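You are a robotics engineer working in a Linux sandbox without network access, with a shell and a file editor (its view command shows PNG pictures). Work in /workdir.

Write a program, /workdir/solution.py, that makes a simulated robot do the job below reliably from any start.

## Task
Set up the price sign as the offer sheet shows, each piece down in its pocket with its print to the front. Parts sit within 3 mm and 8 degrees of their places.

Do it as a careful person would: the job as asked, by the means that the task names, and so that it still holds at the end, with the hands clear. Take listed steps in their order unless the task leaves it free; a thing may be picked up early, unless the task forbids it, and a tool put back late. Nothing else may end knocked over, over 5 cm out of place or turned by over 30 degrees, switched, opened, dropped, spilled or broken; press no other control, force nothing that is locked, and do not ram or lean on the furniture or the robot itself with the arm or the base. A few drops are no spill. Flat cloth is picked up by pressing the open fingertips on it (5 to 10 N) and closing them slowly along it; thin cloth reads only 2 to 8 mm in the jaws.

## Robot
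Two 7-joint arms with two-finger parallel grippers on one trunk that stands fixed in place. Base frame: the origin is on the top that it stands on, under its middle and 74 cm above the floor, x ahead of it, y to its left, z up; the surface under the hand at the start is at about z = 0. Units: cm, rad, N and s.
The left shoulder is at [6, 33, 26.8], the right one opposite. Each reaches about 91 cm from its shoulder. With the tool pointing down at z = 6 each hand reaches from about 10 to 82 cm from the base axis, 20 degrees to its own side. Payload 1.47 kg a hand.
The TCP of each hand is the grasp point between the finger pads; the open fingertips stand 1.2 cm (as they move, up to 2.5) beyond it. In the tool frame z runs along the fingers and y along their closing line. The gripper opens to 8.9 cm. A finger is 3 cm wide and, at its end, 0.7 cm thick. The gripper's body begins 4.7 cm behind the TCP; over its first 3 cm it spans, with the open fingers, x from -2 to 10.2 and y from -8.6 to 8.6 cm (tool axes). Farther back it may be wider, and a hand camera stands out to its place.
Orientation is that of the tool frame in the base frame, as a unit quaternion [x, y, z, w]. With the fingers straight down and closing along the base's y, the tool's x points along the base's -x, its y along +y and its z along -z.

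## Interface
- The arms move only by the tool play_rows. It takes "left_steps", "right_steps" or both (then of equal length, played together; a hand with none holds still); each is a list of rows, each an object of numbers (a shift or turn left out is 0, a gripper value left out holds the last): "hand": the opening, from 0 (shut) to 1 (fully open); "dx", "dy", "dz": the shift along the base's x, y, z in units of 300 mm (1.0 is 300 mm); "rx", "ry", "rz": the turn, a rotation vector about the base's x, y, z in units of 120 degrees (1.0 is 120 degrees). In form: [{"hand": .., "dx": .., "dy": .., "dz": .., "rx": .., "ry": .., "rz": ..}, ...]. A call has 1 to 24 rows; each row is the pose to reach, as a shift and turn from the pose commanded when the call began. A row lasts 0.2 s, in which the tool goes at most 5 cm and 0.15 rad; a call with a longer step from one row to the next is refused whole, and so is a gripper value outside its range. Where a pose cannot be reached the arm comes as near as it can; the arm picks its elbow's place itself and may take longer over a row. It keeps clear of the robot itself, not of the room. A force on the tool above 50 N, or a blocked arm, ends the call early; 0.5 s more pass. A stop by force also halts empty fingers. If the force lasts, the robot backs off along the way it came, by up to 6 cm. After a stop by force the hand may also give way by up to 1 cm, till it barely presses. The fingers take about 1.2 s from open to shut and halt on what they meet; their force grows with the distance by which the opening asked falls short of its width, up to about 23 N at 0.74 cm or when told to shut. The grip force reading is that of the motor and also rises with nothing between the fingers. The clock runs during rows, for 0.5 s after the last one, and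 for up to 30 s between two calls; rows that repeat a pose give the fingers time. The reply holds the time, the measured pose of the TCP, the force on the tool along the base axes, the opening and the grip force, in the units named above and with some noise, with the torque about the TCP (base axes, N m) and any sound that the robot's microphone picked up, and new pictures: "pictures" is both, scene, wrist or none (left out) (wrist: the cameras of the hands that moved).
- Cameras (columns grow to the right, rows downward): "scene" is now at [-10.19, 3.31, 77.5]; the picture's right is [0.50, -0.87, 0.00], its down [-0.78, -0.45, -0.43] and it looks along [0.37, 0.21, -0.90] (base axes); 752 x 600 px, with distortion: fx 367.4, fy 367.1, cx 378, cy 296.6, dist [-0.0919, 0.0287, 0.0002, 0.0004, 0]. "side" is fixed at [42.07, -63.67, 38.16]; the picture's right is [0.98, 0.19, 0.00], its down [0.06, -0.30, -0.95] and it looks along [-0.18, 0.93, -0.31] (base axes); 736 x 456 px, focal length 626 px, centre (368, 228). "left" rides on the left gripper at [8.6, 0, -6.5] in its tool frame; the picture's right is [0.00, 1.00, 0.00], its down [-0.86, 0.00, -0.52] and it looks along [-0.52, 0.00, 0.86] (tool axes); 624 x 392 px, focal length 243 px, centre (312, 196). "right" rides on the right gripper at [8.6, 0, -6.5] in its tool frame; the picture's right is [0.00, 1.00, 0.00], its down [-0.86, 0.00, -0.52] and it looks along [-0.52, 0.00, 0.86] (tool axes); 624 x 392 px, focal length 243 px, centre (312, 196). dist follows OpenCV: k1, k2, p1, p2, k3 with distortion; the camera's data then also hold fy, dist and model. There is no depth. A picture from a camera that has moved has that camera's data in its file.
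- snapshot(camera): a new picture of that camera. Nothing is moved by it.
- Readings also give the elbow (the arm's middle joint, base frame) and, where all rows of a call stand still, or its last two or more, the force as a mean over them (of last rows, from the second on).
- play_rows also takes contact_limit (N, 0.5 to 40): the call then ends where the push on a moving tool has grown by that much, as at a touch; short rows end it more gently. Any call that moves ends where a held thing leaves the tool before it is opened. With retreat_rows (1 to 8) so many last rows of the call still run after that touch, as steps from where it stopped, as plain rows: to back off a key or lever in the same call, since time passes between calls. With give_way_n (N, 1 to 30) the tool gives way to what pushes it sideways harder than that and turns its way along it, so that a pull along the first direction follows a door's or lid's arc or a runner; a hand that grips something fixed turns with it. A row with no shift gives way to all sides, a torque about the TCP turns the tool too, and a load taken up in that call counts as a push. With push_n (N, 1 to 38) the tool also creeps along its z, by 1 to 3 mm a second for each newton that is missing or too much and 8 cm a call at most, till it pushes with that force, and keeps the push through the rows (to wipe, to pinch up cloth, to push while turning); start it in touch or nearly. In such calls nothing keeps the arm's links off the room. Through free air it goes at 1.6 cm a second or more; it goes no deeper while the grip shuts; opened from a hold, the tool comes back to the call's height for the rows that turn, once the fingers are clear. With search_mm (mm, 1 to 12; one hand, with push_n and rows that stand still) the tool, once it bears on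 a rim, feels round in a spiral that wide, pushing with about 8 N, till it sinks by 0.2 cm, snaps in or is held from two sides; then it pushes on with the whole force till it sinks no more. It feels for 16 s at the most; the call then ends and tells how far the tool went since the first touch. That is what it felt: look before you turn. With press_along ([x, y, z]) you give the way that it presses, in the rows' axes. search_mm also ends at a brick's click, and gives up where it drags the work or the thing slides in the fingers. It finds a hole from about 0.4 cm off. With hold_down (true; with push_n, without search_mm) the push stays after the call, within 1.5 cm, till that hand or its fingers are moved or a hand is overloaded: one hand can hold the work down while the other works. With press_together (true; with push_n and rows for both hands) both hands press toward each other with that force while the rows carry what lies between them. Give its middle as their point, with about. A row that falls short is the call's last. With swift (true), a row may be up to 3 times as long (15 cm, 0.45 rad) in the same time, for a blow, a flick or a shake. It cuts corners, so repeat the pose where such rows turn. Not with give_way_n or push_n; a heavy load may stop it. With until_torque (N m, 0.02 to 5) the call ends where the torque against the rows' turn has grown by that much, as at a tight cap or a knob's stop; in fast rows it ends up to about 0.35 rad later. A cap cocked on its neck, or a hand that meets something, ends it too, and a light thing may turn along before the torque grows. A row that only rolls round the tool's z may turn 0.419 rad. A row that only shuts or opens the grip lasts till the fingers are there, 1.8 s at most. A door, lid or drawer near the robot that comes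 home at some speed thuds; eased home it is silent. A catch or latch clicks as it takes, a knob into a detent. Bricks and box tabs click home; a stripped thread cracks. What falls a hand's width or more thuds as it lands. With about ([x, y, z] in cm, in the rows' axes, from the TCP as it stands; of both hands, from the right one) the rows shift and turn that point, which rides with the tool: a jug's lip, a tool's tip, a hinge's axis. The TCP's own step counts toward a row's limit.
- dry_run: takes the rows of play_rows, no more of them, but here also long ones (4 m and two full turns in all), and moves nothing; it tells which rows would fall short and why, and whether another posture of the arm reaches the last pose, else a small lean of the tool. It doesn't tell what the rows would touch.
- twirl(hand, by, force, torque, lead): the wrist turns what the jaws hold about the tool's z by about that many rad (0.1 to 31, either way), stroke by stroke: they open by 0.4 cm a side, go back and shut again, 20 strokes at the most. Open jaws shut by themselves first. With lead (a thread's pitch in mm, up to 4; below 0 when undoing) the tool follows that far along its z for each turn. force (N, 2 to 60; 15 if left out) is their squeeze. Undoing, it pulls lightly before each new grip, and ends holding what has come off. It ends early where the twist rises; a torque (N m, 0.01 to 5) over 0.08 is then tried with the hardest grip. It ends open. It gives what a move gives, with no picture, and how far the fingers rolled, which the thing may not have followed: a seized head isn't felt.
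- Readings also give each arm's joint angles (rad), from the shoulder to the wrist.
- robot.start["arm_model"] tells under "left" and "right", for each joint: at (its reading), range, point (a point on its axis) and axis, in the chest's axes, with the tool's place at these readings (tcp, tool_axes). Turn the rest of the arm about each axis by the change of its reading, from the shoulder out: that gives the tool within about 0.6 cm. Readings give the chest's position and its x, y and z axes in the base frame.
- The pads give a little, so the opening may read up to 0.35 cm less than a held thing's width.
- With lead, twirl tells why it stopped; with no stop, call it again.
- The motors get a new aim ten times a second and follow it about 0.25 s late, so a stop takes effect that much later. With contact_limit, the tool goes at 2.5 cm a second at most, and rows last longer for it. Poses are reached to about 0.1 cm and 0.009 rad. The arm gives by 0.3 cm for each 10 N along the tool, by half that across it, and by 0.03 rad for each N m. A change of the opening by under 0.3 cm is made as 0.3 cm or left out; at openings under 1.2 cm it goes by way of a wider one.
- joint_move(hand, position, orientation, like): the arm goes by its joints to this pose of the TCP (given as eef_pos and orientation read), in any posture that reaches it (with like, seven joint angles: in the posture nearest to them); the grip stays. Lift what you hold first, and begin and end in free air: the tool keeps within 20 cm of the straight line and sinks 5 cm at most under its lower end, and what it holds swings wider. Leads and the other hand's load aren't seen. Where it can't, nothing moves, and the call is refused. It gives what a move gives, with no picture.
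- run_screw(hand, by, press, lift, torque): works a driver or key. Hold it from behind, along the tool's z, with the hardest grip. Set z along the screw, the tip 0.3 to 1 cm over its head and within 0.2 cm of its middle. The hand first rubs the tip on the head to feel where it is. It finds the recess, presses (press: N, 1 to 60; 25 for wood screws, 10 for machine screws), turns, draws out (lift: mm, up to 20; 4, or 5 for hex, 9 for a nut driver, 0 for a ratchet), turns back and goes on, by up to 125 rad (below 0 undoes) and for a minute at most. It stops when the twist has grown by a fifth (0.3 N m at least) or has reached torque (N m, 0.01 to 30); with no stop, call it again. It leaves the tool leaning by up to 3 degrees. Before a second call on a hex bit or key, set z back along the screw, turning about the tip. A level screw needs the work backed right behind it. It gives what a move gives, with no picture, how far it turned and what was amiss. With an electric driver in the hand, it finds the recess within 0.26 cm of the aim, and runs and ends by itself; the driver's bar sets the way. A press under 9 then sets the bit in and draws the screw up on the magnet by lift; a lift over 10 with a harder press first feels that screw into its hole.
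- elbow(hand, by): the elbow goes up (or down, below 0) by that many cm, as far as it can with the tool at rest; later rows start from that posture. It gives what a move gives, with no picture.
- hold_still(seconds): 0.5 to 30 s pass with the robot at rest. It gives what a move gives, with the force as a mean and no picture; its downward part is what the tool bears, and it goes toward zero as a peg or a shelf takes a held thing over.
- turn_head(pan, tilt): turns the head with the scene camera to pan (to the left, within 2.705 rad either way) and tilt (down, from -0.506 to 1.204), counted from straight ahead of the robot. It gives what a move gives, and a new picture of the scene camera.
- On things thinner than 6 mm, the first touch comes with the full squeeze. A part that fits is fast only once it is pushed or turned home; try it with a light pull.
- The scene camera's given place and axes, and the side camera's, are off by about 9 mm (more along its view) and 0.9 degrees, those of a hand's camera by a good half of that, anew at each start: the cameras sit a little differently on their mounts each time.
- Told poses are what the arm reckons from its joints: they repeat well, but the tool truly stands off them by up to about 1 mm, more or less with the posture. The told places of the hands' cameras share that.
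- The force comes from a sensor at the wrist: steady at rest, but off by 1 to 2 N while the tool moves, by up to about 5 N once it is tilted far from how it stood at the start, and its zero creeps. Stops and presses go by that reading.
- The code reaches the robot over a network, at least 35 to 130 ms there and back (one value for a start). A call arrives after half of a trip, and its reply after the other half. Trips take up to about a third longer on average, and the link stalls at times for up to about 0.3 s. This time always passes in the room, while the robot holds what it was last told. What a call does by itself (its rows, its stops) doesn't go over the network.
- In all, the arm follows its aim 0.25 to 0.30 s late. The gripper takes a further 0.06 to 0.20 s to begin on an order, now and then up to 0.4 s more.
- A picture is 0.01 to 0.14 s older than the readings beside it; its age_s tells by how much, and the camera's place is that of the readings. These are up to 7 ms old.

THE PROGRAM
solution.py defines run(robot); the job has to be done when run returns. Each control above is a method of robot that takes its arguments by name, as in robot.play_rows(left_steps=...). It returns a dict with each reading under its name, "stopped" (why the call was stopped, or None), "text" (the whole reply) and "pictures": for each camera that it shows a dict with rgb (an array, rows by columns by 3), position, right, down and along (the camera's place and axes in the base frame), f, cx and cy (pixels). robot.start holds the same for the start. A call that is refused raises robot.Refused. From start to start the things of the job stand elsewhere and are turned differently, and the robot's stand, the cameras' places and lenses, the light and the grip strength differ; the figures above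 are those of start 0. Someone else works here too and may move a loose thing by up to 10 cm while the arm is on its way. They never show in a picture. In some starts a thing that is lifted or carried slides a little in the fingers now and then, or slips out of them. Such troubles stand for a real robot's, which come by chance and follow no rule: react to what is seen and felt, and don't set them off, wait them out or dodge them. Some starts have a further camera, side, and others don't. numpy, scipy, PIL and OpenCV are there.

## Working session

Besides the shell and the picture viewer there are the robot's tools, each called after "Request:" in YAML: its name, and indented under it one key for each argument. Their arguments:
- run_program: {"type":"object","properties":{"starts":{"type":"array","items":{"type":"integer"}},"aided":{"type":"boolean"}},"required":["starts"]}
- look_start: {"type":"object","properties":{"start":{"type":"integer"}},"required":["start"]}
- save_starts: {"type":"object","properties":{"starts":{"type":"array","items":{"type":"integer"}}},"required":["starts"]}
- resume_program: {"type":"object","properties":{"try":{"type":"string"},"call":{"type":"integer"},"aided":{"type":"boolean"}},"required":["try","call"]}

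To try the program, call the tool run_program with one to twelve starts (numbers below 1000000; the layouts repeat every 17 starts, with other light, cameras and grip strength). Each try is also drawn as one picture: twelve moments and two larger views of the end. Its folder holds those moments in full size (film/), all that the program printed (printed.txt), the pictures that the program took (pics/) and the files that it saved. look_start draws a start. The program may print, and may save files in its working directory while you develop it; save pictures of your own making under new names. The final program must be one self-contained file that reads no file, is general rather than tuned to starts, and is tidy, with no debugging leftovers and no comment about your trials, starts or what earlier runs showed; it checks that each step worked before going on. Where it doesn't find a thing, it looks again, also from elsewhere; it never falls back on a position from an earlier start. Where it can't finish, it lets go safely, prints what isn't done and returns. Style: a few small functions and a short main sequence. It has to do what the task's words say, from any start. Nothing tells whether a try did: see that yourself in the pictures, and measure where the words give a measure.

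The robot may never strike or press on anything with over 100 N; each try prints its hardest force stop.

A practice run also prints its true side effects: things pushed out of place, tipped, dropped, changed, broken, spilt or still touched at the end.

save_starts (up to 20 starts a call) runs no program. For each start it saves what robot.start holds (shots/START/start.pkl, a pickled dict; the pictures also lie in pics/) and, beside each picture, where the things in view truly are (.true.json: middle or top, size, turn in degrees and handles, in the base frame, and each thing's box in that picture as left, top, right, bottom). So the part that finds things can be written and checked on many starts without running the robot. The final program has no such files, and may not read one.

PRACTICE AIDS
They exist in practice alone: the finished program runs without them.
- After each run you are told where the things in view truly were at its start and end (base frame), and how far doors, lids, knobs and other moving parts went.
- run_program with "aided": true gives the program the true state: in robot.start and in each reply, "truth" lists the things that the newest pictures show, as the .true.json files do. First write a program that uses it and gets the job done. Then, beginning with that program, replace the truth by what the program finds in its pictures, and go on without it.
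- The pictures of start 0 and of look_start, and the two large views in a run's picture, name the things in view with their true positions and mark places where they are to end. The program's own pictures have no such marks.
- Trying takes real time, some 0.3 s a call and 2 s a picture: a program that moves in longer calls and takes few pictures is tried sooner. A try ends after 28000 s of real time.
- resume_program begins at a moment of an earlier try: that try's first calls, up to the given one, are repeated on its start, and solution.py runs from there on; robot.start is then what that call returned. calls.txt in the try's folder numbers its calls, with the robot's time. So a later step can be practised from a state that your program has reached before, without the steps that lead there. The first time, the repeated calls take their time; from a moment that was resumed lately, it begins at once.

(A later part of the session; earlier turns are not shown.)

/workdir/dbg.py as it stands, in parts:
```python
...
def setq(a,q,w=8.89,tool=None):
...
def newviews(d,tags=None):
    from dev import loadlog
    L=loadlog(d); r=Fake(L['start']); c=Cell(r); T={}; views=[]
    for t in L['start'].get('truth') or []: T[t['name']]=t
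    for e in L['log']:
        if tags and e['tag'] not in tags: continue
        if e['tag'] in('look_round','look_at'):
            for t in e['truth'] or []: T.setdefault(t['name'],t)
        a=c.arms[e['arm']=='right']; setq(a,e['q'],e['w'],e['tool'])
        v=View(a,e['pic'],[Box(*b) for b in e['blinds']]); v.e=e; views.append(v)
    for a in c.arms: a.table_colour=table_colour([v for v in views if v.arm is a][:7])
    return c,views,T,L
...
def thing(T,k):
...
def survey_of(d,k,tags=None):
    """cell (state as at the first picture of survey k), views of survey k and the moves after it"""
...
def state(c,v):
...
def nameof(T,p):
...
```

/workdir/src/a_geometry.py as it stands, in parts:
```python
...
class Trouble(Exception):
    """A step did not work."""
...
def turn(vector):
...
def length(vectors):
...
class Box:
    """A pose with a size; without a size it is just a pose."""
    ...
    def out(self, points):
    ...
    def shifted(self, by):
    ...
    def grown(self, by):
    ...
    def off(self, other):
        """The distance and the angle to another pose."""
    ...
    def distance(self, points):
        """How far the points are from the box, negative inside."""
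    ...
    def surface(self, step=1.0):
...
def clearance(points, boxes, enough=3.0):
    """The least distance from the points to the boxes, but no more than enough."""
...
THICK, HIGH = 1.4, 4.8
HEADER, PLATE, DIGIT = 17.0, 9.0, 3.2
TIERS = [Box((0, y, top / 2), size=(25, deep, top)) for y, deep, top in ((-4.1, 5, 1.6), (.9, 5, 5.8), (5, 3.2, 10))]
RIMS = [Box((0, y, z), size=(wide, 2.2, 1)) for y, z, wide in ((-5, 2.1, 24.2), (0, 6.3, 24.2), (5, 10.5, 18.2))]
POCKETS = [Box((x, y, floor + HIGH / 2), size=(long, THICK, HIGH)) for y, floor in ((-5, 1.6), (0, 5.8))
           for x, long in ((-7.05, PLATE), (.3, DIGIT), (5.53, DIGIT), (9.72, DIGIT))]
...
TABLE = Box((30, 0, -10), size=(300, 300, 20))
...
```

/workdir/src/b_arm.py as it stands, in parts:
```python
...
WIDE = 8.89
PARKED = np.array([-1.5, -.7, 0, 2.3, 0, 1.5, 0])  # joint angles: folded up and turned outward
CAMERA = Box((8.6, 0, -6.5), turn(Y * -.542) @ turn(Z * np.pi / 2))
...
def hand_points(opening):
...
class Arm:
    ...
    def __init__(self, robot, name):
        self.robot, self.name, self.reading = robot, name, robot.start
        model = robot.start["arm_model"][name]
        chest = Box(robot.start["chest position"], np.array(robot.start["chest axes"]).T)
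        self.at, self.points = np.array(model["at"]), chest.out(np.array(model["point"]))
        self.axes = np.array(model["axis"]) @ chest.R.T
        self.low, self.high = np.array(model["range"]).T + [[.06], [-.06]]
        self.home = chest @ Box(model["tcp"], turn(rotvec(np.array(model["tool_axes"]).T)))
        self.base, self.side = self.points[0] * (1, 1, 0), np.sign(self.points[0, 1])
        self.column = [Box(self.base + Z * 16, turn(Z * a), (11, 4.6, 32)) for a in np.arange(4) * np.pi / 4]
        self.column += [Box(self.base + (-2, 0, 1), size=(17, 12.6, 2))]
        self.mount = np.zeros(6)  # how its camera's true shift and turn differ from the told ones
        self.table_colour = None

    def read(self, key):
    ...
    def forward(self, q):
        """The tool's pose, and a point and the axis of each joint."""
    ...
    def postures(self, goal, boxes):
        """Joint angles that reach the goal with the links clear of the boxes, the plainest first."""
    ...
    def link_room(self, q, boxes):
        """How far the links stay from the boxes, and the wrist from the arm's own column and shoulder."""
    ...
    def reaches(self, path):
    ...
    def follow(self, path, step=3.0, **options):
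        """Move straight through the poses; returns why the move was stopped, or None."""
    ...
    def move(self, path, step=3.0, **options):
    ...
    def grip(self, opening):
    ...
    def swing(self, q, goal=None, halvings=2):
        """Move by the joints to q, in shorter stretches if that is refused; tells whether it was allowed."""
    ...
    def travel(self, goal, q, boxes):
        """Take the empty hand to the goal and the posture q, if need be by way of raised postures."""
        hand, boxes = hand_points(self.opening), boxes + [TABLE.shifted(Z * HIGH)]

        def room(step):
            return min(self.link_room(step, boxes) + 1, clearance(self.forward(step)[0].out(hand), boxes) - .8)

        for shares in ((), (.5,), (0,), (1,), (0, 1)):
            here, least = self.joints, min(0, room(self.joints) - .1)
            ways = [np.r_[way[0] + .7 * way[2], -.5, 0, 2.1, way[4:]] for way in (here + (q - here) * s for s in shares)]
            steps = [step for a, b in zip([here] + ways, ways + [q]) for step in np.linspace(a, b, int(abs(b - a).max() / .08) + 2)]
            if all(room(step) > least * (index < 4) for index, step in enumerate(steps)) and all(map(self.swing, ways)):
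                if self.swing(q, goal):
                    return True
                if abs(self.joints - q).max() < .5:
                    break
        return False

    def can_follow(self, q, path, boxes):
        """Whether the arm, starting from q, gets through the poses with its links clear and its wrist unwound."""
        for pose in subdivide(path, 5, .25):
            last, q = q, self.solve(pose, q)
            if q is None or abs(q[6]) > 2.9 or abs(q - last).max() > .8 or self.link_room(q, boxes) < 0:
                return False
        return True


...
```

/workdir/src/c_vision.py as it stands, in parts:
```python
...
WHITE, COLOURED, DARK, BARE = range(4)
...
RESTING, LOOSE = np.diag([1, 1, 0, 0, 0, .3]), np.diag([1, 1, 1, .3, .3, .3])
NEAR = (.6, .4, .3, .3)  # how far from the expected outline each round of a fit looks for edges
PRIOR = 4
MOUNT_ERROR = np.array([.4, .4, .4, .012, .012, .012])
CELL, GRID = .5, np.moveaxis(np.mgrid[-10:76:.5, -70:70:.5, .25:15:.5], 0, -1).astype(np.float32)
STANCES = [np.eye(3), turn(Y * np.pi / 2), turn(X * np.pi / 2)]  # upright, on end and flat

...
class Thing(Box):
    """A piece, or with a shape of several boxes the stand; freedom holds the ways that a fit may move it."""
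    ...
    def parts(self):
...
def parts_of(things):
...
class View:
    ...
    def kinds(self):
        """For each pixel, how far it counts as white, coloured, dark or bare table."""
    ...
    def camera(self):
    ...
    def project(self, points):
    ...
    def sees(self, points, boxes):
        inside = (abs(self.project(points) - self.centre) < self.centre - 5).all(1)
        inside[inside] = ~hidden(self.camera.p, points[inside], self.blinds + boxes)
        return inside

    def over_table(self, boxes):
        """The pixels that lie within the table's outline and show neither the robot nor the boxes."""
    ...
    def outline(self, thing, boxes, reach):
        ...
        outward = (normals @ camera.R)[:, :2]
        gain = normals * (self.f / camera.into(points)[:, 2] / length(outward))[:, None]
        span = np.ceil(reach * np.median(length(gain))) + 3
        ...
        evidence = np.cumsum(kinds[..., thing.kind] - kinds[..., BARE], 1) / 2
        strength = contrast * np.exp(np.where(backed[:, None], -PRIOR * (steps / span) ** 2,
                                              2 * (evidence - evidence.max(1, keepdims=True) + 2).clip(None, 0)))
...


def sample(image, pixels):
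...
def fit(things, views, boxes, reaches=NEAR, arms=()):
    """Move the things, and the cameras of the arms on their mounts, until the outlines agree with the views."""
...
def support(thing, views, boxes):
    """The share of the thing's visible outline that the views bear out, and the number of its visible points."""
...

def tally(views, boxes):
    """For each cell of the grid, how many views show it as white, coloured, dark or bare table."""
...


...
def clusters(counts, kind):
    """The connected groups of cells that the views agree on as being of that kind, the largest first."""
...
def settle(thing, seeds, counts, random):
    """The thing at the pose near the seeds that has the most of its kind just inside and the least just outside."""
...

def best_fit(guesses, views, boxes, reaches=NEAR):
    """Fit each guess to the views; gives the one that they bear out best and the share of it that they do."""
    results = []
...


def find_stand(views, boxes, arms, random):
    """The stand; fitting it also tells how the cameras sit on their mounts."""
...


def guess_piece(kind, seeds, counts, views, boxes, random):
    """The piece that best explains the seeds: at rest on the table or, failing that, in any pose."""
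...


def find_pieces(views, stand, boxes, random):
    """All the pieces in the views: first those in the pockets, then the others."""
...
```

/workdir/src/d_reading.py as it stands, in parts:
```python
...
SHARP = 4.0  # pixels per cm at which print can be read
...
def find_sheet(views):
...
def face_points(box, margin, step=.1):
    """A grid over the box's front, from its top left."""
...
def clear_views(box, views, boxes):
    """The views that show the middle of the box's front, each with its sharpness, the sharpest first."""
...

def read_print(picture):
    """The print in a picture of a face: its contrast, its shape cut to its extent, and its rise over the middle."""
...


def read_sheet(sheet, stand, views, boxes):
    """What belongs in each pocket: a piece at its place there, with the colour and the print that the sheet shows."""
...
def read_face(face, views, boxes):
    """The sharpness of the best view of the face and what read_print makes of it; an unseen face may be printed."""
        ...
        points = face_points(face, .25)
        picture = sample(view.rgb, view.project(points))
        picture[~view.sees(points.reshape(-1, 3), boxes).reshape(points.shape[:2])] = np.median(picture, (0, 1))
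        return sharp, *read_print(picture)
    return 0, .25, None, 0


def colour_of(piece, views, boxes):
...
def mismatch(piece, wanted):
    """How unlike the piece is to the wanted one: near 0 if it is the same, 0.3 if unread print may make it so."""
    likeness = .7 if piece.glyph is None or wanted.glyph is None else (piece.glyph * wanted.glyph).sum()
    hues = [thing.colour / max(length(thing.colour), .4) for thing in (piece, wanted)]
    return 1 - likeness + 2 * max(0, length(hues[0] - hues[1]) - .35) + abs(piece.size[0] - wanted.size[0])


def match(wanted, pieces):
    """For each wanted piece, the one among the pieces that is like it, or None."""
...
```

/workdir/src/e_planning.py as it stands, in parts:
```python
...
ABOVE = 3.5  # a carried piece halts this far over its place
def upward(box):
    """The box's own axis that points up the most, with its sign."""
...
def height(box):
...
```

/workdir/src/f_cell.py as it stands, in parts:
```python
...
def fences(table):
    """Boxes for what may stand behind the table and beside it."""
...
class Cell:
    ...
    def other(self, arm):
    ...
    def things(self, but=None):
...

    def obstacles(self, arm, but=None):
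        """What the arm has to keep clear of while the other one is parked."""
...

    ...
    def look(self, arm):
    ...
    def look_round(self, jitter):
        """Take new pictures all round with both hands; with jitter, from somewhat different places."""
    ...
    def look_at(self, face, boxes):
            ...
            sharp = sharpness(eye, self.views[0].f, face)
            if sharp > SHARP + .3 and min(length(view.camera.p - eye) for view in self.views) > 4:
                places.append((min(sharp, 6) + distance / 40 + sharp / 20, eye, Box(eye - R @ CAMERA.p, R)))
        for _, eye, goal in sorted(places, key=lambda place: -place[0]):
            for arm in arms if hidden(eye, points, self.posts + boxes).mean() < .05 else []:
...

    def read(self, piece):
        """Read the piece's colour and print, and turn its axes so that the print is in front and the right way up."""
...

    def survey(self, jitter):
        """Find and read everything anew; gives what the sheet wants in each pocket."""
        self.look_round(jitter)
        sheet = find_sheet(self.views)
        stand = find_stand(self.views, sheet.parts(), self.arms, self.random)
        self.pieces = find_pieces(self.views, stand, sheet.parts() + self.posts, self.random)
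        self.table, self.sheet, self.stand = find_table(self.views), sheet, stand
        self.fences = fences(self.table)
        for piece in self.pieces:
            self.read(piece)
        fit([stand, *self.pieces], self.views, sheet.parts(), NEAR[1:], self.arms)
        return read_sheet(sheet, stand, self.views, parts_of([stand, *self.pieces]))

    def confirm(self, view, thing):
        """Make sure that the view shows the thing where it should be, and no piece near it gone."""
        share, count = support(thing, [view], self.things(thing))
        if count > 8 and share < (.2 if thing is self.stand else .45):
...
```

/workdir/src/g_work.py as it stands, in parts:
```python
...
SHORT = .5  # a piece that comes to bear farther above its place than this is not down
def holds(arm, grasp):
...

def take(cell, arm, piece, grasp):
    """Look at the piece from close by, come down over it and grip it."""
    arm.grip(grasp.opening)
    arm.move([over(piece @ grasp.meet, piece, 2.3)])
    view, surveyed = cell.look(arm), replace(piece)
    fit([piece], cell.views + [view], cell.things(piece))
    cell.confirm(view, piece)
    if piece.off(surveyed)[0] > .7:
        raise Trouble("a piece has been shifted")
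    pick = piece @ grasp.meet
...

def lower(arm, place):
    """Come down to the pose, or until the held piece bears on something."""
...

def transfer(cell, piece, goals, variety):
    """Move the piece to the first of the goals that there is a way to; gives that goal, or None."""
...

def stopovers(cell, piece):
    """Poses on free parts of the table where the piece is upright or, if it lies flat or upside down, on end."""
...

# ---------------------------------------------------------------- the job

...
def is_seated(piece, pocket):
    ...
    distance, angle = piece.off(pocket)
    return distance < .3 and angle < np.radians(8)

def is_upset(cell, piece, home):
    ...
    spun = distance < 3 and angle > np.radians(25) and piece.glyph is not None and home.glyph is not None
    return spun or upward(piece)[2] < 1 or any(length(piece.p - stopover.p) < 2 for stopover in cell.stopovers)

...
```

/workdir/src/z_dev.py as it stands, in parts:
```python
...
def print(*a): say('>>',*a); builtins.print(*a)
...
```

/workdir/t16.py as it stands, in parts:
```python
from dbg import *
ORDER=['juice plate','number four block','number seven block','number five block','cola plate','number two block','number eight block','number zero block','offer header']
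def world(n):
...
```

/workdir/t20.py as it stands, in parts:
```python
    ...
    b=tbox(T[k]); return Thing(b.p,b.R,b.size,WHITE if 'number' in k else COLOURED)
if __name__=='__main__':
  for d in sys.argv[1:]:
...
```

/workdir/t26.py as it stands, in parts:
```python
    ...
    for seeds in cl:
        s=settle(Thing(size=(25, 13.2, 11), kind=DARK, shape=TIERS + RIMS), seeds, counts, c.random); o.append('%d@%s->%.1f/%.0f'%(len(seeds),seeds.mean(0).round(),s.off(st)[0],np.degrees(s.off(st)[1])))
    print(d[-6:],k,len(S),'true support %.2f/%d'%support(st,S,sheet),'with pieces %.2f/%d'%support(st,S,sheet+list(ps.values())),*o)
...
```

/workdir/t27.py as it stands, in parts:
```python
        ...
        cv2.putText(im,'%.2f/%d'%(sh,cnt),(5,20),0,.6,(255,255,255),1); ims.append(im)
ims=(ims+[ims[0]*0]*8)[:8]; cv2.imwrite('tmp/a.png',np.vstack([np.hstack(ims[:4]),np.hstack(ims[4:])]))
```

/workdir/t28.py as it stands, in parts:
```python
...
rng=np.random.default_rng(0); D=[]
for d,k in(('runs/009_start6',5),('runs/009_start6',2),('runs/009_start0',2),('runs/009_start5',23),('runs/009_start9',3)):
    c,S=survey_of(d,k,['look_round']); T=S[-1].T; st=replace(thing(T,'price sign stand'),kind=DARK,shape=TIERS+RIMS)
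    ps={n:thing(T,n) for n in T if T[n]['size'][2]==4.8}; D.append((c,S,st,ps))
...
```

```bash
cd /workdir && python3 - <<'E'
def sub(f,a,b):
    s=open(f).read(); assert s.count(a)==1,(f,a,s.count(a)); open(f,'w').write(s.replace(a,b))
sub('src/c_vision.py','PRIOR = 4\n','')
sub('src/c_vision.py','-PRIOR * (steps / span) ** 2','-(2 * steps / span) ** 2')
E
cat > t29.py <<'E'
from dbg import *
A=[('runs/009_start6',1),('runs/009_start6',3),('runs/009_start6',13),('runs/009_start0',1),('runs/009_start0',2),('runs/009_start0',3),('runs/009_start0',7),('runs/009_start5',1),('runs/009_start5',7),('runs/009_start5',21),('runs/009_start9',1),('runs/009_start9',3),('runs/009_start9',8),('runs/009_start9',9)]
for d,k in A[int(sys.argv[1])::2]:
    c,S=survey_of(d,k,['look_round']); T=S[-1].T; st=replace(thing(T,'price sign stand'),kind=DARK,shape=TIERS+RIMS); sheet=find_sheet(S).parts()
    counts=tally(S,sheet); seeds=clusters(counts,DARK)[0]; o=[]
    for mode in range(4):
        C=counts.copy()
        if mode==1: C[...,DARK]=C[...,:3].sum(-1)
        if mode==2: C[...,DARK]=C[...,DARK].clip(None,3)
        if mode==3: C[...,DARK]=C[...,DARK].clip(None,3); C[...,BARE]=C[...,BARE].clip(None,3)
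        r=[]
        for _ in range(3):
            s=settle(Thing(size=(25, 13.2, 11), kind=DARK, shape=TIERS + RIMS), seeds, C, c.random); r.append('%.1f/%.0f'%(s.off(st)[0],np.degrees(s.off(st)[1])))
        o.append(' '.join(r))
    print(d[-6:],k,' | '.join(o),flush=True)
E
(OMP_NUM_THREADS=1 timeout 500 python3 t29.py 0 & OMP_NUM_THREADS=1 timeout 500 python3 t29.py 1; wait)
```

```text
start6 1 0.1/0 0.1/0 0.2/2 | 0.1/0 0.1/0 0.1/0 | 0.8/0 0.8/0 0.7/1 | 0.3/0 0.2/0 0.4/0
start6 3 5.7/87 6.4/88 0.0/0 | 6.4/88 6.4/88 5.9/90 | 5.9/89 5.9/90 6.0/83 | 4.0/179 1.0/1 6.4/90
start0 1 0.8/1 0.7/2 0.8/2 | 0.4/1 0.7/2 0.4/0 | 0.9/1 0.8/1 6.1/95 | 1.1/1 0.9/2 1.0/0
start6 13 6.5/88 0.2/0 5.6/0 | 4.5/2 1.6/63 1.6/63 | 6.4/89 5.9/82 6.0/83 | 6.6/90 2.4/83 0.4/2
start0 3 6.2/70 6.1/70 6.2/71 | 4.8/1 4.8/1 4.9/1 | 7.0/76 7.0/76 7.1/76 | 1.9/0 1.9/0 2.1/0
start0 2 5.8/56 5.8/56 5.8/56 | 5.3/52 5.2/52 5.2/52 | 5.4/53 5.5/55 5.4/54 | 2.2/3 1.4/44 3.5/3
start5 1 0.2/0 0.3/1 0.1/0 | 0.4/1 0.4/1 0.3/1 | 0.7/0 0.6/0 0.7/0 | 0.3/1 0.2/0 0.2/1
start0 7 5.9/84 2.2/1 4.3/22 | 5.8/27 6.3/86 6.3/87 | 7.0/88 6.0/89 6.0/89 | 6.8/90 2.7/1 6.8/90
start5 21 4.5/40 4.6/40 5.0/29 | 3.2/55 6.6/81 6.5/81 | 1.0/49 1.0/49 0.9/49 | 7.0/87 0.6/0 0.1/1
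start5 7 0.1/0 0.1/1 0.1/1 | 5.6/141 0.1/0 2.6/122 | 0.8/0 3.7/117 3.8/117 | 0.2/0 0.2/0 0.2/0
start9 3 2.5/1 4.0/22 5.9/88 | 5.8/88 5.8/88 6.1/90 | 1.9/54 5.9/88 5.8/88 | 1.9/0 3.4/49 1.9/179
start9 1 0.2/0 0.1/1 0.2/0 | 0.2/0 0.2/0 0.1/0 | 0.3/0 0.2/0 0.1/0 | 0.1/1 0.1/1 0.1/1
start9 8 5.7/27 5.2/22 5.2/22 | 4.7/0 0.7/45 0.6/45 | 5.8/85 5.9/85 4.3/58 | 4.7/112 0.5/2 3.3/48
start9 9 3.3/48 4.5/24 6.7/90 | 6.5/90 1.5/46 3.2/56 | 6.5/91 1.2/51 1.3/51 | 1.8/0 2.1/1 2.1/2
```

```bash
cd /workdir && cat > t29.py <<'E'
from dbg import *
A=[('runs/009_start6',1),('runs/009_start6',3),('runs/009_start6',13),('runs/009_start0',1),('runs/009_start0',2),('runs/009_start0',3),('runs/009_start0',7),('runs/009_start5',1),('runs/009_start5',7),('runs/009_start5',21),('runs/009_start9',1),('runs/009_start9',3),('runs/009_start9',8),('runs/009_start9',9)]
ims=[]
for d,k in A:
    c,S=survey_of(d,k,['look_round']); T=S[-1].T; st=replace(thing(T,'price sign stand'),kind=DARK,shape=TIERS+RIMS); sheet=find_sheet(S).parts()
    counts=sum(sample(v.kinds*v.over_table(sheet)[...,None],v.project(GRID[:,:,0])) for v in S)
    m=(counts[...,DARK]>1.9)&(counts[...,BARE]<.9); m2=cv2.morphologyEx(np.uint8(m),cv2.MORPH_OPEN,cv2.getStructuringElement(cv2.MORPH_ELLIPSE,(15,15)))
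    lab,n=ndimage.label(m2); P=GRID[:,:,0][lab==np.bincount(lab[lab>0]).argmax()]; ctr,sz,an=cv2.minAreaRect(P[:,:2].copy()); an+=90*(sz[0]<sz[1])
    print(d[-6:],k,n,np.array(ctr)-st.p[:2],np.sort(sz),round((an-T['price sign stand']['yaw']+90)%180-90,1))
    i,j=np.int32((st.p[:2]-(-10,-70))*2); ims.append(np.dstack([m*255,m2*255,counts[...,BARE].clip(0,5)*50])[i-35:i+35,j-45:j+45])
cv2.imwrite('tmp/a.png',cv2.resize(np.uint8(np.vstack([np.hstack(ims[:7]),np.hstack(ims[7:])])),None,fx=2,fy=2))
E
OMP_NUM_THREADS=1 timeout 500 python3 t29.py
```

```text
start6 1 1 [ 2.75 -0.3 ] [18.5 24. ] 0.0
start6 3 1 [ 2.75 -0.05] [18.5 24.5] 0.0
start6 13 1 [ 2.25 -0.05] [17.5 24.5] 0.0
start0 1 1 [0.75 0.2 ] [14.5 25. ] 0.0
start0 2 1 [0.35 0.05] [13.5 24.5] 0.0
start0 3 1 [0.6  0.05] [14.  24.5] 0.0
start0 7 1 [ 2.73 -0.28] [11.67 25.4 ] -11.3
start5 1 1 [ 0.   -0.05] [14.  23.5] 0.0
start5 7 1 [ 0.5  -0.05] [14.  24.5] 0.0
start5 21 1 [ 0.5  -0.05] [14.  24.5] 0.0
start9 1 1 [ 0.  -0.3] [13. 24.] 0.0
start9 3 1 [1.   0.45] [13.  24.5] 0.0
start9 8 1 [0.5 0.2] [14. 24.] 0.0
start9 9 1 [ 0.5  -0.05] [14.  24.5] 0.0
```

View /workdir/tmp/a.png

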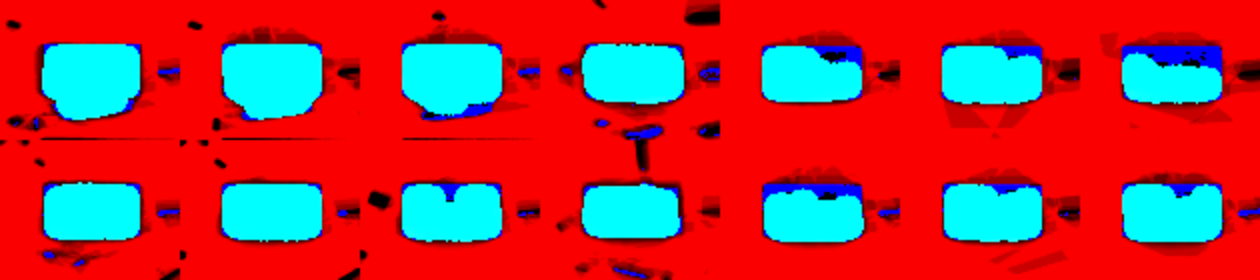

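```bash
cd /workdir && python3 - <<'E'
def sub(f,a,b):
    s=open(f).read(); assert s.count(a)==1,(f,a,s.count(a)); open(f,'w').write(s.replace(a,b))
s=open('src/c_vision.py').read()
i=s.index('def tally('); j=s.index('def best_fit(')
s=s[:i]+'''def tally(views, points, boxes):
    """For each point of the grid, how many views show it as white, coloured, dark or bare table."""
    return sum(sample(view.kinds * view.over_table(boxes)[..., None], view.project(points)) for view in views)


def find_table(views):
    """The table's top as a flat box, as far as the grid reaches."""
    low, high = np.percentile(FLOOR[tally(views, FLOOR, [])[..., BARE] > 1.5], (1, 99), 0)
    return Box((low + high) / 2, size=high - low)


def clusters(counts, kind):
    """The connected groups of cells that the views agree on as being of that kind, the largest first."""
    labels, _ = ndimage.label((counts[..., kind] > 1.9) & (counts[..., BARE] < .2 * counts[..., kind]))
    groups = [GRID[where] for where in ndimage.value_indices(labels, ignore_value=0).values()]
    return sorted(groups, key=len, reverse=True)


def settle(piece, seeds, counts, random):
    """The piece at the pose near the seeds that has the most of its kind just inside and the least just outside."""
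    spacing, radius = length(piece.size) / 12 + .5, length(piece.size) / 2
    inner, outer = (Box(size=piece.size).grown(by).surface(spacing) for by in (-.25, .6))
    volume, free = counts[..., piece.kind] - counts[..., BARE], piece.freedom.diagonal() > 0
    places = np.where(free[:3], random.choice(seeds, 600), piece.p)
    spins = Rotation.from_rotvec(random.uniform(-np.pi, np.pi, (600, 3)) * free[3:]).as_matrix() @ piece.R
    for spread in (1.2, .9, .6, .4, .3, .2, .1):
        inside, outside = (ndimage.map_coordinates(
            volume, ((points @ spins.transpose(0, 2, 1) + places[:, None] - GRID[0, 0, 0]) / CELL).T, order=1,
            mode="nearest").mean(0) for points in (inner, outer))
        best = np.repeat(np.argsort(outside - inside)[:25], 8)
        noise = random.normal(0, spread, (len(best), 6)) * free * (np.arange(len(best)) % 8 > 0)[:, None]
        places, spins = places[best] + noise[:, :3], Rotation.from_rotvec(noise[:, 3:] / radius).as_matrix() @ spins[best]
    return replace(piece, p=places[0], R=spins[0])


'''+s[j:]
i=s.index('def find_stand('); j=s.index('def guess_piece(')
s=s[:i]+'''def stand_guesses(views, boxes):
    """The stand with its front along each side of the darkest large patch on the table."""
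    counts = tally(views, FLOOR, boxes)
    solid = np.uint8((counts.sum(-1) > 1.9) & (counts[..., BARE] < .9))
    labels, _ = ndimage.label(cv2.morphologyEx(solid, cv2.MORPH_OPEN, cv2.getStructuringElement(cv2.MORPH_ELLIPSE, (15, 15))))
    darkest = np.bincount(labels.ravel(), (counts[..., DARK] * (labels > 0)).ravel()).argmax()
    corners = np.c_[cv2.boxPoints(cv2.minAreaRect(FLOOR[labels == darkest][:, :2].copy())), np.zeros(4)]
    for front in (corners + np.roll(corners, 1, 0)) / 2:
        back = corners.mean(0) - front
        R = turn(Z * np.arctan2(-back[0], back[1]))
        yield Thing(front + R @ Y * 6.5, R, (25, 13.2, 11), DARK, shape=TIERS + RIMS)


def find_stand(last, views, boxes, arms):
    """The stand, where it last was or elsewhere; fitting it also tells how the cameras sit on their mounts."""
    guesses = [*stand_guesses(views, boxes), *([replace(last)] if last else [])]
    stand, mounts = best_fit(guesses, views, boxes, (1.2, .8, .5, .3))[0], [arm.mount for arm in arms]
    fit([stand], views, boxes, (1.2, 1, .8, .6, .4, .3), arms)
    if support(stand, views, boxes)[0] < .35:
        for arm, mount in zip(arms, mounts):
            arm.mount = mount
        raise Trouble("the stand is not to be seen")
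    return stand


'''+s[j:]
i=s.index('def find_pieces(')
s=s[:i]+'''def still_there(pieces, views, boxes):
    """Those of the pieces that the views show where they last were."""
    fitted = [replace(piece) for piece in pieces]
    if fitted:
        fit(fitted, views, boxes)
    return [new for new, old in zip(fitted, pieces) if np.all(np.less(new.off(old), (.6, .2)))
            and support(new, views, boxes + [other for other in fitted if other is not new])[0] > .6]


def find_pieces(known, views, stand, boxes, random):
    """The known pieces and all others in the views: first those in the pockets, then the rest."""
    counts, pieces, near = tally(views, GRID, boxes), list(known), stand.distance(GRID - Z * 5) < 5
    boxes = boxes + stand.parts()
    for view in views:  # where the stand shows through, there is no piece either
        counts[near, BARE] += sample(view.kinds[..., DARK], view.project(GRID[near])) * view.sees(GRID[near], boxes) / 2
    for pocket in POCKETS:
        guess = stand @ Thing(pocket.p, pocket.R, pocket.size, WHITE if pocket.size[0] == DIGIT else COLOURED, LOOSE)
        if all(piece.distance(guess.p) > .3 for piece in pieces):
            piece, share = best_fit([guess], views, boxes + pieces)
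            pieces += [piece] * bool(share > .45)
    for kind in (COLOURED, WHITE):
        for seeds in clusters(counts, kind):
            tried = []
            while len(tried) < 3:
                seeds = seeds[np.min([box.distance(seeds) for box in boxes + [p.grown(.8) for p in pieces + tried]], 0) > 0]
                if len(seeds) < 15:
                    break
                piece, share = guess_piece(kind, seeds, counts, views, boxes + pieces, random)
                apart = clearance(piece.grown(-.5).surface(), boxes + pieces) > 0
                (pieces if share > .55 and apart else tried).append(piece)
    return pieces
'''
s=s.replace('''STANCES = [''','''FLOOR = GRID[:, :, 0]
STANCES = [''')
open('src/c_vision.py','w').write(s)
E
grep -n "def find_table" src/c_vision.py
cat > t30.py <<'E'
# reading with true poses: list the doubtful ones
from dbg import *
ORDER=['juice plate','number four block','number seven block','number five block','cola plate','number two block','number eight block','number zero block','offer header']
ims=[]
for d,ks in (('runs/009_start5',(1,2,5,6,9,10,13,15)),('runs/009_start6',(1,5,7,11,17)),('runs/009_start9',(1,2)),('runs/009_start0',(1,))):
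  for k in ks:
    c,V=survey_of(d,k,['look_round','look_at']); T=V[-1].T; S=[v for v in V if v.tag=='look_round']; st=replace(thing(T,'price sign stand'),kind=DARK,shape=TIERS+RIMS); sheet=find_sheet(S)
    ps={n:thing(T,n) for n in T if T[n]['size'][2]==4.8 and T[n]['tilt']<3}; fit([st,*ps.values()],V,sheet.parts(),(1,.6,.4,.3),c.arms); W=read_sheet(sheet,st,V,parts_of([st,*ps.values()]))
    for n,p in ps.items():
        B=sheet.parts()+st.parts()+[q for q in ps.values() if q is not p]; p.colour=colour_of(p,V,B); sh,con,p.glyph,rise=read_face(p,V,B); m=mismatch(p,W[ORDER.index(n)]) if n in ORDER else 0
        if sh<3 or con<.3 or p.glyph is None or m>.2 or rise<2:
            print(len(ims),d[-1],k,n,'sharp %.1f con %.2f rise %.1f mis %.2f'%(sh,con,rise,m),'NOGLYPH'*(p.glyph is None))
            if sh:
                v=clear_views(p,V,B)[0][1]; im=np.zeros((60,200,3),np.uint8); f=sample(v.rgb,v.project(face_points(p,-.3)))[:,:,::-1]; im[:f.shape[0],:f.shape[1]]=f; cv2.putText(im,str(len(ims)),(180,55),0,.4,(255,255,255)); ims.append(im)
ims+=[ims[0]*0]*(-len(ims)%4); cv2.imwrite('tmp/a.png',cv2.resize(np.vstack([np.hstack(ims[i:i+4]) for i in range(0,len(ims),4)]),None,fx=2,fy=2))
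E
OMP_NUM_THREADS=1 timeout 550 python3 t30.py
```

```text
201:def find_table(views):
0 5 1 offer header sharp 6.2 con 1.40 rise 5.0 mis 0.27 
1 5 2 offer header sharp 7.3 con 1.40 rise 4.5 mis 0.22 
2 5 5 juice plate sharp 7.3 con 0.73 rise 5.0 mis 0.21 
3 5 6 juice plate sharp 7.4 con 0.94 rise 0.0 mis 0.30 NOGLYPH
4 5 9 offer header sharp 7.3 con 1.40 rise 4.5 mis 0.47 
5 5 10 juice plate sharp 7.3 con 0.95 rise 4.5 mis 0.26 
6 6 1 offer header sharp 0.0 con 0.25 rise 0.0 mis 0.30 NOGLYPH
6 6 5 offer header sharp 0.0 con 0.25 rise 0.0 mis 0.30 NOGLYPH
6 6 7 offer header sharp 0.0 con 0.25 rise 0.0 mis 0.30 NOGLYPH
6 6 11 offer header sharp 0.0 con 0.25 rise 0.0 mis 0.30 NOGLYPH
6 6 11 juice plate sharp 7.2 con 0.95 rise 0.0 mis 0.30 NOGLYPH
7 6 17 offer header sharp 0.0 con 0.25 rise 0.0 mis 0.30 NOGLYPH
7 0 1 offer header sharp 7.4 con 1.34 rise 4.5 mis 0.21 
```

View /workdir/tmp/a.png

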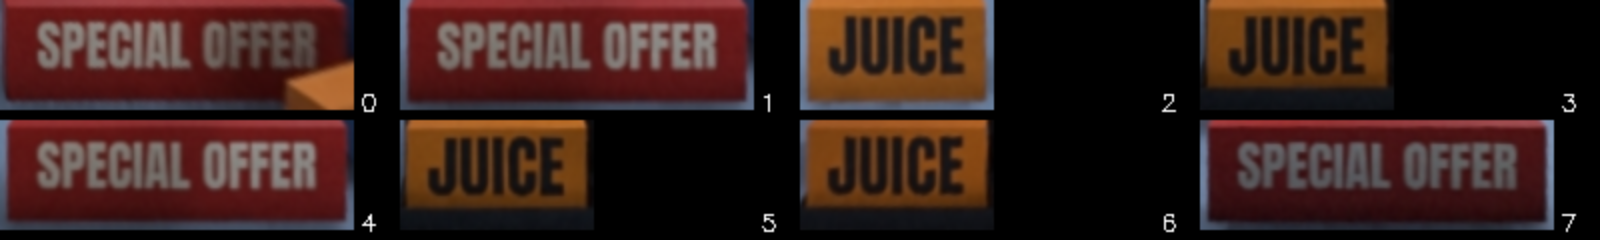

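```bash
cd /workdir && sed -n '1030,1046p' runs/009_start6/calls.txt | cut -c1-200; sed -n '470,478p' runs/009_start6/calls.txt | cut -c1-160; cat > t31.py <<'E'
from dbg import *
c,V=survey_of('runs/009_start6',21); 
for v in V[-7:]: print(v.tag,v.e['arm'],v.e['q'],v.tool.p)
v=[v for v in V if v.e['arm']=='right'][-1]; state(c,V[-1]); c.table=find_table(V[:14]); c.fences=fences(c.table); a=c.arms[1]; setq(a,v.e['q'],8.9); setq(c.arms[0],PARKED)
B=c.obstacles(a)+[TABLE.shifted(Z*HIGH)]; hand=hand_points(8.9)
for s in np.linspace(0,1,21)[:12]:
    q=v.e['q']+(PARKED-v.e['q'])*s; print('%.2f %.1f %.1f'%(s,a.link_room(q,B)+1,clearance(a.forward(q)[0].out(hand),B)-.8),end=' | ')
c,V=survey_of('runs/009_start6',7); v=V[-1]; print('\n',v.tag,v.tool.p,v.tool.R,v.T['juice plate'],v.e['w'])
E
OMP_NUM_THREADS=1 timeout 200 python3 t31.py
```

```text
470 831.5 s snapshot
471 835.1 s joint_move
472 835.2 s snapshot
473 851.1 s joint_move
474 855.5 s joint_move
475 855.5 s snapshot
476 858.4 s joint_move
477 858.4 s snapshot
478 861.9 s joint_move
look_round right [-1.51 -0.82 -0.05  2.4   0.1   1.68  0.85] [  8.83 -54.04  33.05]
look_at left [ 1.66 -0.77  0.17  2.86 -0.51  1.4  -0.94] [14.32 13.95 19.14]
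look_at left [ 0.44 -0.18 -0.03  2.37  0.17  1.36  0.35] [31.58 17.33 17.69]
look_at left [ 0.4   0.2  -0.05  2.1   0.37  1.16  0.67] [43.18 12.04 12.52]
look_at left [-1.9  -0.81 -0.16  2.91  0.41  1.51  0.77] [10.39 48.92 17.58]
look_at right [ 1.36 -0.81  0.17  2.93 -0.52  1.35 -0.96] [ 19.92 -18.09  17.6 ]
look_at right [ 1.49 -0.4   0.01  2.73  0.2   1.21  0.35] [  3.31 -11.5   12.49]
0.00 3.4 0.6 | 0.05 3.4 -0.1 | 0.10 3.4 2.2 | 0.15 3.4 2.2 | 0.20 3.4 2.2 | 0.25 3.4 2.2 | 0.30 3.4 2.2 | 0.35 3.4 2.2 | 0.40 3.4 2.2 | 0.45 3.4 2.2 | 0.50 3.4 2.2 | 0.55 3.4 2.2 | 
 take [26.88 17.31 11.2 ] [[ 0.01 -1.    0.  ]
 [-1.   -0.01 -0.  ]
 [ 0.    0.   -1.  ]] {'name': 'juice plate', 'centre': [27.0, 17.4, 4.0], 'size': [9.0, 1.4, 4.8], 'yaw': -89.0, 'tilt': 0, 'foot_top_z': [1.6, 6.4]} 2.6
```

```bash
cd /workdir && python3 - <<'E'
def sub(f,a,b):
    s=open(f).read(); assert s.count(a)==1,(f,a,s.count(a)); open(f,'w').write(s.replace(a,b))
def between(f,a,b,new):
    s=open(f).read(); i=s.index(a); j=s.index(b,i) if b else len(s); open(f,'w').write(s[:i]+new+s[j:])
# reading
between('src/d_reading.py','def read_print(','    full = ','''def read_print(picture, covered=False):
    """The print in a picture of a face: its contrast, its shape cut to its extent, and its rise over the middle."""
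    grey, border = np.float32(picture.mean(-1)), ~ndimage.binary_erosion(np.ones(picture.shape[:2]), iterations=4)
    ground = np.median(grey[border & ~covered] if np.any(border & ~covered) else grey)
    grey[covered] = ground
    low, high = np.percentile(grey, (4, 96))
    ink = cv2.morphologyEx(grey * (1 if high - ground > ground - low else -1), cv2.MORPH_TOPHAT, np.ones((19, 19)))
''')
sub('src/d_reading.py','def read_print(picture, covered=False):','def read_print(picture, covered=np.False_):')
sub('src/d_reading.py','''        picture = sample(view.rgb, view.project(points))
        picture[~view.sees(points.reshape(-1, 3), boxes).reshape(points.shape[:2])] = np.median(picture, (0, 1))
        return sharp, *read_print(picture)
''','''        covered = ~view.sees(points.reshape(-1, 3), boxes).reshape(points.shape[:2])
        return sharp, *read_print(sample(view.rgb, view.project(points)), ndimage.binary_dilation(covered, iterations=2))
''')
sub('src/d_reading.py','''    likeness = .7 if piece.glyph is None or wanted.glyph is None else (piece.glyph * wanted.glyph).sum()
''','''    unread = piece.glyph is None or wanted.glyph is None
    shape = .3 if unread else (1 - (piece.glyph * wanted.glyph).sum()) * (DIGIT / piece.size[0]) ** .5
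''')
sub('src/d_reading.py','return 1 - likeness + 2','return shape + 2')
# travel
between('src/b_arm.py','''        for shares in ((), (.5,)''','    def can_follow','''        for back, shares in itertools.product(([], [self.came_from]), ((), (.5,), (0,), (1,), (0, 1))):
            here, least = self.joints, min(0, room(self.joints) - .1)
            between = [start + (q - start) * share for start in back or [here] for share in shares]
            ways = back + [np.r_[way[0] + .7 * way[2], -.5, 0, 2.1, way[4:]] for way in between]
            steps = [step for a, b in zip([here] + ways, ways + [q]) for step in np.linspace(a, b, int(abs(b - a).max() / .08) + 2)]
            if all(room(step) > least * (index < 4) for index, step in enumerate(steps)) and all(map(self.swing, ways)):
                self.came_from = self.joints
                if self.swing(q, goal):
                    return True
                if abs(self.joints - q).max() < .5:
                    break
        return False

''')
sub('src/b_arm.py','if need be by way of raised postures."""','if need be by backing out and by way of raised postures."""')
sub('src/b_arm.py','''        self.table_colour = None
''','''        self.table_colour, self.came_from = None, self.joints
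''')
# cell
sub('src/f_cell.py','''            if sharp > SHARP + .3 and min(length(view.camera.p - eye) for view in self.views) > 4:
                places.append((min(sharp, 6) + distance / 40 + sharp / 20, eye, Box(eye - R @ CAMERA.p, R)))
''','''            goal = Box(eye - R @ CAMERA.p, R)
            if (sharp > SHARP + .3 and min(length(view.camera.p - eye) for view in self.views) > 4
                    and clearance(goal.out(hand_points(WIDE)), self.posts + boxes) > 2.5):
                places.append((min(sharp, 6) + distance / 40 + sharp / 20, eye, goal))
''')
between('src/f_cell.py','    def survey(','    def confirm(','''    def survey(self, jitter):
        """Find everything anew and read the pieces that are not where they were; gives what the sheet wants in each pocket."""
        self.look_round(jitter)
        self.table, self.sheet = find_table(self.views), find_sheet(self.views)
        sheet = self.sheet.parts()
        self.stand = find_stand(self.stand, self.views, sheet, self.arms)
        known = still_there([piece for piece in self.pieces if piece.glyph is not None], self.views, sheet + self.stand.parts())
        self.pieces = find_pieces(known, self.views, self.stand, sheet + self.posts, self.random)
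        self.fences = fences(self.table)
        for _ in range(2):
            for piece in [piece for piece in self.pieces if piece.glyph is None]:
                self.read(piece)
            fit([self.stand, *self.pieces], self.views, sheet, NEAR[1:], self.arms)
        return read_sheet(self.sheet, self.stand, self.views, self.things(self.sheet))

''')
# work
between('src/g_work.py','def lower(','def transfer(','''def lower(arm, place, force):
    """Come down to the pose, or until the held piece bears with that force; tells whether it got there."""
    arm.follow([place.shifted(Z * 2), place.shifted(Z * -.1)], .3, contact_limit=force)
    if arm.opening < THICK / 2:
        raise Trouble("the piece has slipped out")
    return arm.pose.p[2] < place.p[2] + SHORT


def insert(cell, arm, place):
    """Set the held piece into its pocket; if it bears too early, feel whether it is on the rim or between the walls."""
    cell.confirm(cell.look(arm), cell.stand)
    if not lower(arm, place, 13):
        felt = arm.follow([arm.pose], push_n=10, search_mm=3.5, press_along=[0, 0, -1]) or ""
        if arm.pose.p[2] > place.p[2] + SHORT and "two sides" not in felt:
            raise Trouble("a piece does not go down into its pocket")


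def carry(cell, arm, piece, grasp, path, goal):
    """Carry the held piece along the path and set it down at the goal, or else back where it was."""
    pick, place, origin = arm.pose, goal @ grasp.hold, replace(piece)
    try:
        arm.move(path)
        piece.p, piece.R = goal.p + Z * ABOVE, goal.R
        if cell.stand.distance(goal.p * (1, 1, 0)) < 0:
            insert(cell, arm, place)
            piece.p, piece.freedom = goal.p, LOOSE
        else:
            lower(arm, place, 5)
            piece.p, piece.freedom = goal.p, RESTING
    except Trouble:
        piece.p, piece.R = origin.p, origin.R
        if holds(arm, grasp):
            reached = np.argmin([sum(arm.pose.off(pose)) for pose in path])
            arm.move(path[reached::-1])
            lower(arm, pick, 5)
        raise


''')
between('src/g_work.py','def stopovers(','# ---------------------------------------------------------------- the job','''def stopovers(cell, piece, keep_clear):
    """Poses on free parts of the table: upright, else on end as a step toward that, else as the piece lies."""
    up, spots = upward(piece), np.mgrid[22:44:7, -56:57:7, :1].reshape(3, -1).T
    tops = [Z] * bool(piece.glyph is not None or not up[1]) + [X, -X] * bool(up[1] or up[2] < 0) + [up] * bool(up[2] < 1)
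    room = np.min([box.distance(spots) for box in cell.things() + cell.posts + [keep_clear.grown(8)]], 0) - piece.size[0] / 2
    spots = spots[(room > 5) & (abs(spots - cell.table.p) < cell.table.size / 2 - 15)[:, 1]]
    nearest = sorted(spots, key=lambda spot: length(spot - piece.p) + length(spot - cell.stand.p) / 2)[:4]
    for top, spot, yaw in itertools.product(tops, nearest, np.radians((0, 90, -90, 180))):
        stance = turn(np.cross(top, Z) * np.pi / 2 + Y * np.pi * (top[2] < 0))
        pose = Box(spot, turn(Z * yaw) @ cell.stand.R @ stance, piece.size)
        yield pose.shifted(Z * height(pose) / 2)


def bring(cell, piece, goal, variety):
    """Move the piece to the goal, or else set it or what is in its way aside; tells whether it got there."""
    others = [other for other in cell.pieces if other is not piece]
    in_the_way = [other for other in others if clearance(other.surface(), [goal]) < .2]
    if not in_the_way and piece.glyph is not None and transfer(cell, piece, [goal], variety):
        return True
    ready = piece.glyph is not None and upward(piece)[2] > 0 and cell.has_set_aside(piece)
    hemmed = goal if ready else piece
    neighbours = sorted(others, key=lambda other: clearance(other.surface(), [hemmed.shifted(Z * 3)], 9))[:3]
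    for mover in in_the_way or [piece] * (not ready) + neighbours:
        stopover = transfer(cell, mover, stopovers(cell, mover, goal if mover is piece else piece), variety)
        if stopover:
            cell.stopovers.append(stopover)
            return False
    raise Trouble("there is no way to take a piece")


''')
sub('src/g_work.py','''any(length(piece.p - stopover.p) < 2 for stopover in cell.stopovers)''','cell.has_set_aside(piece)')
sub('src/g_work.py','''                try:
                    take(cell, arm, piece, grasp)
                    carry(cell, arm, piece, grasp, path, goal)
                finally:
                    arm.grip(max(arm.opening, grasp.width + 1))
                    arm.move([arm.pose.shifted(Z * (height(piece) + 5))])
                cell.confirm(cell.look(arm), piece)
                return goal
''','''                glyph, piece.glyph = piece.glyph, None  # unless all goes well, it has to be found and read anew
                try:
                    take(cell, arm, piece, grasp)
                    carry(cell, arm, piece, grasp, path, goal)
                finally:
                    arm.grip(max(arm.opening, grasp.width + 1))
                    arm.move([arm.pose.shifted(Z * (height(piece) + 5))])
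                cell.confirm(cell.look(arm), piece)
                piece.glyph = glyph
                return goal
''')
sub('src/f_cell.py','''    def obstacles(self''','''    def has_set_aside(self, piece):
        return any(length(piece.p - stopover.p) < 2 for stopover in self.stopovers)

    def obstacles(self''')
sub('src/g_work.py','return distance < .3 and','return distance < .35 and')
E
cat > t32.py <<'E'
# offline survey (no robot moves) on logged surveys; 'fresh' = no carry-over
from dbg import *
def offline(c,V):
    c.look_round=lambda j:setattr(c,'views',[v for v in V if v.tag=='look_round']); extra=[v for v in V if v.tag=='look_at']
    def la(f,b): c.views+=extra; extra.clear()
    c.look_at=la; return c.survey(0)
def report(c,W,T):
    ch=match(W,c.pieces); o=[]
    for p in c.pieces:
        k=nameof(T,p); e=length(T[k]['centre']-p.p); i=ch.index(p) if p in ch else None; off=p.off(W[i]) if i is not None else (9,0)
        if e>.25 or p.glyph is None or upward(p)[2]<1 or (i is not None and mismatch(p,W[i])>.15) or (off[0]<3 and (off[0]>.2 or off[1]>.08)):
            o.append('%s e%.2f up%s%s%s'%(k.replace('number ','')[:5],e,upward(p).astype(int),' UNREAD'*(p.glyph is None),'' if i is None else ' mis %.2f off %.2f/%.0f'%(mismatch(p,W[i]),off[0],np.degrees(off[1]))))
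    return '%d st %.2f %s | %s'%(len(c.pieces),c.stand.off(thing(T,'price sign stand'))[0],''.join(nameof(T,p).replace('number ','')[:2] if p else '--' for p in ch),' | '.join(o))
if __name__=='__main__':
  for a in sys.argv[2:]:
    r,k=a.split(':'); d=glob.glob('runs/'+r.replace('_','_start'))[0]; c,V=survey_of(d,k,['look_round','look_at']); t0=time.time()
    if sys.argv[1]=='fresh': c.pieces=[]; c.stand=None
    try: W=offline(c,V); print(a,'%.0fs'%(time.time()-t0),report(c,W,V[-1].T),flush=True)
    except Trouble as e: print(a,e)
E
(OMP_NUM_THREADS=1 timeout 550 python3 t32.py fresh 009_0:1 009_0:2 009_0:7 009_6:1 009_6:5 009_6:11 009_6:17 009_9:2 009_9:3 > tmp/o1.txt 2>&1 & OMP_NUM_THREADS=1 timeout 550 python3 t32.py fresh 009_5:1 009_5:2 009_5:6 009_5:8 009_5:10 009_5:15 009_5:23 009_5:29 009_9:8 > tmp/o2.txt 2>&1; wait); cat tmp/o1.txt tmp/o2.txt
```

```text
Traceback (most recent call last):
  File "/workdir/t32.py", line 18, in <module>
    try: W=offline(c,V); print(a,'%.0fs'%(time.time()-t0),report(c,W,V[-1].T),flush=True)
           ~~~~~~~^^^^^
  File "/workdir/t32.py", line 6, in offline
    c.look_at=la; return c.survey(0)
                         ~~~~~~~~^^^
  File "<string>", line 1012, in survey
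  File "<string>", line 630, in find_pieces
  File "<string>", line 460, in sample
cv2.error: OpenCV(4.12.0) /io/opencv/modules/imgproc/src/imgwarp.cpp:1713: error: (-215:Assertion failed) dst.cols < SHRT_MAX && dst.rows < SHRT_MAX && src.cols < SHRT_MAX && src.rows < SHRT_MAX in function 'remap'

Traceback (most recent call last):
  File "/workdir/t32.py", line 18, in <module>
    try: W=offline(c,V); print(a,'%.0fs'%(time.time()-t0),report(c,W,V[-1].T),flush=True)
           ~~~~~~~^^^^^
  File "/workdir/t32.py", line 6, in offline
    c.look_at=la; return c.survey(0)
                         ~~~~~~~~^^^
  File "<string>", line 1012, in survey
  File "<string>", line 630, in find_pieces
  File "<string>", line 460, in sample
cv2.error: OpenCV(4.12.0) /io/opencv/modules/imgproc/src/imgwarp.cpp:1713: error: (-215:Assertion failed) dst.cols < SHRT_MAX && dst.rows < SHRT_MAX && src.cols < SHRT_MAX && src.rows < SHRT_MAX in function 'remap'
```

```bash
cd /workdir && cat > ed.py <<'E'
def sub(f,a,b):
    f='/workdir/src/'+f if not f.startswith(('/','src')) else f
    s=open(f).read(); assert s.count(a)==1,(f,a,s.count(a)); open(f,'w').write(s.replace(a,b))
def between(f,a,b,new):
    f='/workdir/src/'+f if not f.startswith(('/','src')) else f
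    s=open(f).read(); i=s.index(a); j=s.index(b,i) if b else len(s); open(f,'w').write(s[:i]+new+s[j:])
E
python3 - <<'E'
from ed import *
sub('c_vision.py','self.centre - 5).all(1)','self.centre - 5).all(-1)')
sub('d_reading.py','''        covered = ~view.sees(points.reshape(-1, 3), boxes).reshape(points.shape[:2])
        return sharp, *read_print(sample(view.rgb, view.project(points)), ndimage.binary_dilation(covered, iterations=2))
''','''        covered = ndimage.binary_dilation(~view.sees(points, boxes), iterations=2)
        return sharp, *read_print(sample(view.rgb, view.project(points)), covered)
''')
sub('c_vision.py','''    counts, pieces, near = tally(views, GRID, boxes), list(known), stand.distance(GRID - Z * 5) < 5
    boxes = boxes + stand.parts()
''','''    counts, pieces, boxes = tally(views, GRID, boxes), list(known), boxes + stand.parts()
    near = ndimage.find_objects(np.uint8(stand.distance(FLOOR) < 5))[0]
''')
E
(OMP_NUM_THREADS=1 timeout 550 python3 t32.py fresh 009_0:1 009_0:2 009_0:7 009_6:1 009_6:5 009_6:11 009_6:17 009_9:2 009_9:3 > tmp/o1.txt 2>&1 & OMP_NUM_THREADS=1 timeout 550 python3 t32.py fresh 009_5:1 009_5:2 009_5:6 009_5:8 009_5:10 009_5:15 009_5:23 009_5:29 009_9:8 > tmp/o2.txt 2>&1; wait); cat tmp/o1.txt tmp/o2.txt
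```

```text
Traceback (most recent call last):
  File "/workdir/t32.py", line 18, in <module>
    try: W=offline(c,V); print(a,'%.0fs'%(time.time()-t0),report(c,W,V[-1].T),flush=True)
           ~~~~~~~^^^^^
  File "/workdir/t32.py", line 6, in offline
    c.look_at=la; return c.survey(0)
                         ~~~~~~~~^^^
  File "<string>", line 1012, in survey
  File "<string>", line 630, in find_pieces
IndexError: only integers, slices (`:`), ellipsis (`...`), numpy.newaxis (`None`) and integer or boolean arrays are valid indices
Traceback (most recent call last):
  File "/workdir/t32.py", line 18, in <module>
    try: W=offline(c,V); print(a,'%.0fs'%(time.time()-t0),report(c,W,V[-1].T),flush=True)
           ~~~~~~~^^^^^
  File "/workdir/t32.py", line 6, in offline
    c.look_at=la; return c.survey(0)
                         ~~~~~~~~^^^
  File "<string>", line 1012, in survey
  File "<string>", line 630, in find_pieces
IndexError: only integers, slices (`:`), ellipsis (`...`), numpy.newaxis (`None`) and integer or boolean arrays are valid indices
```

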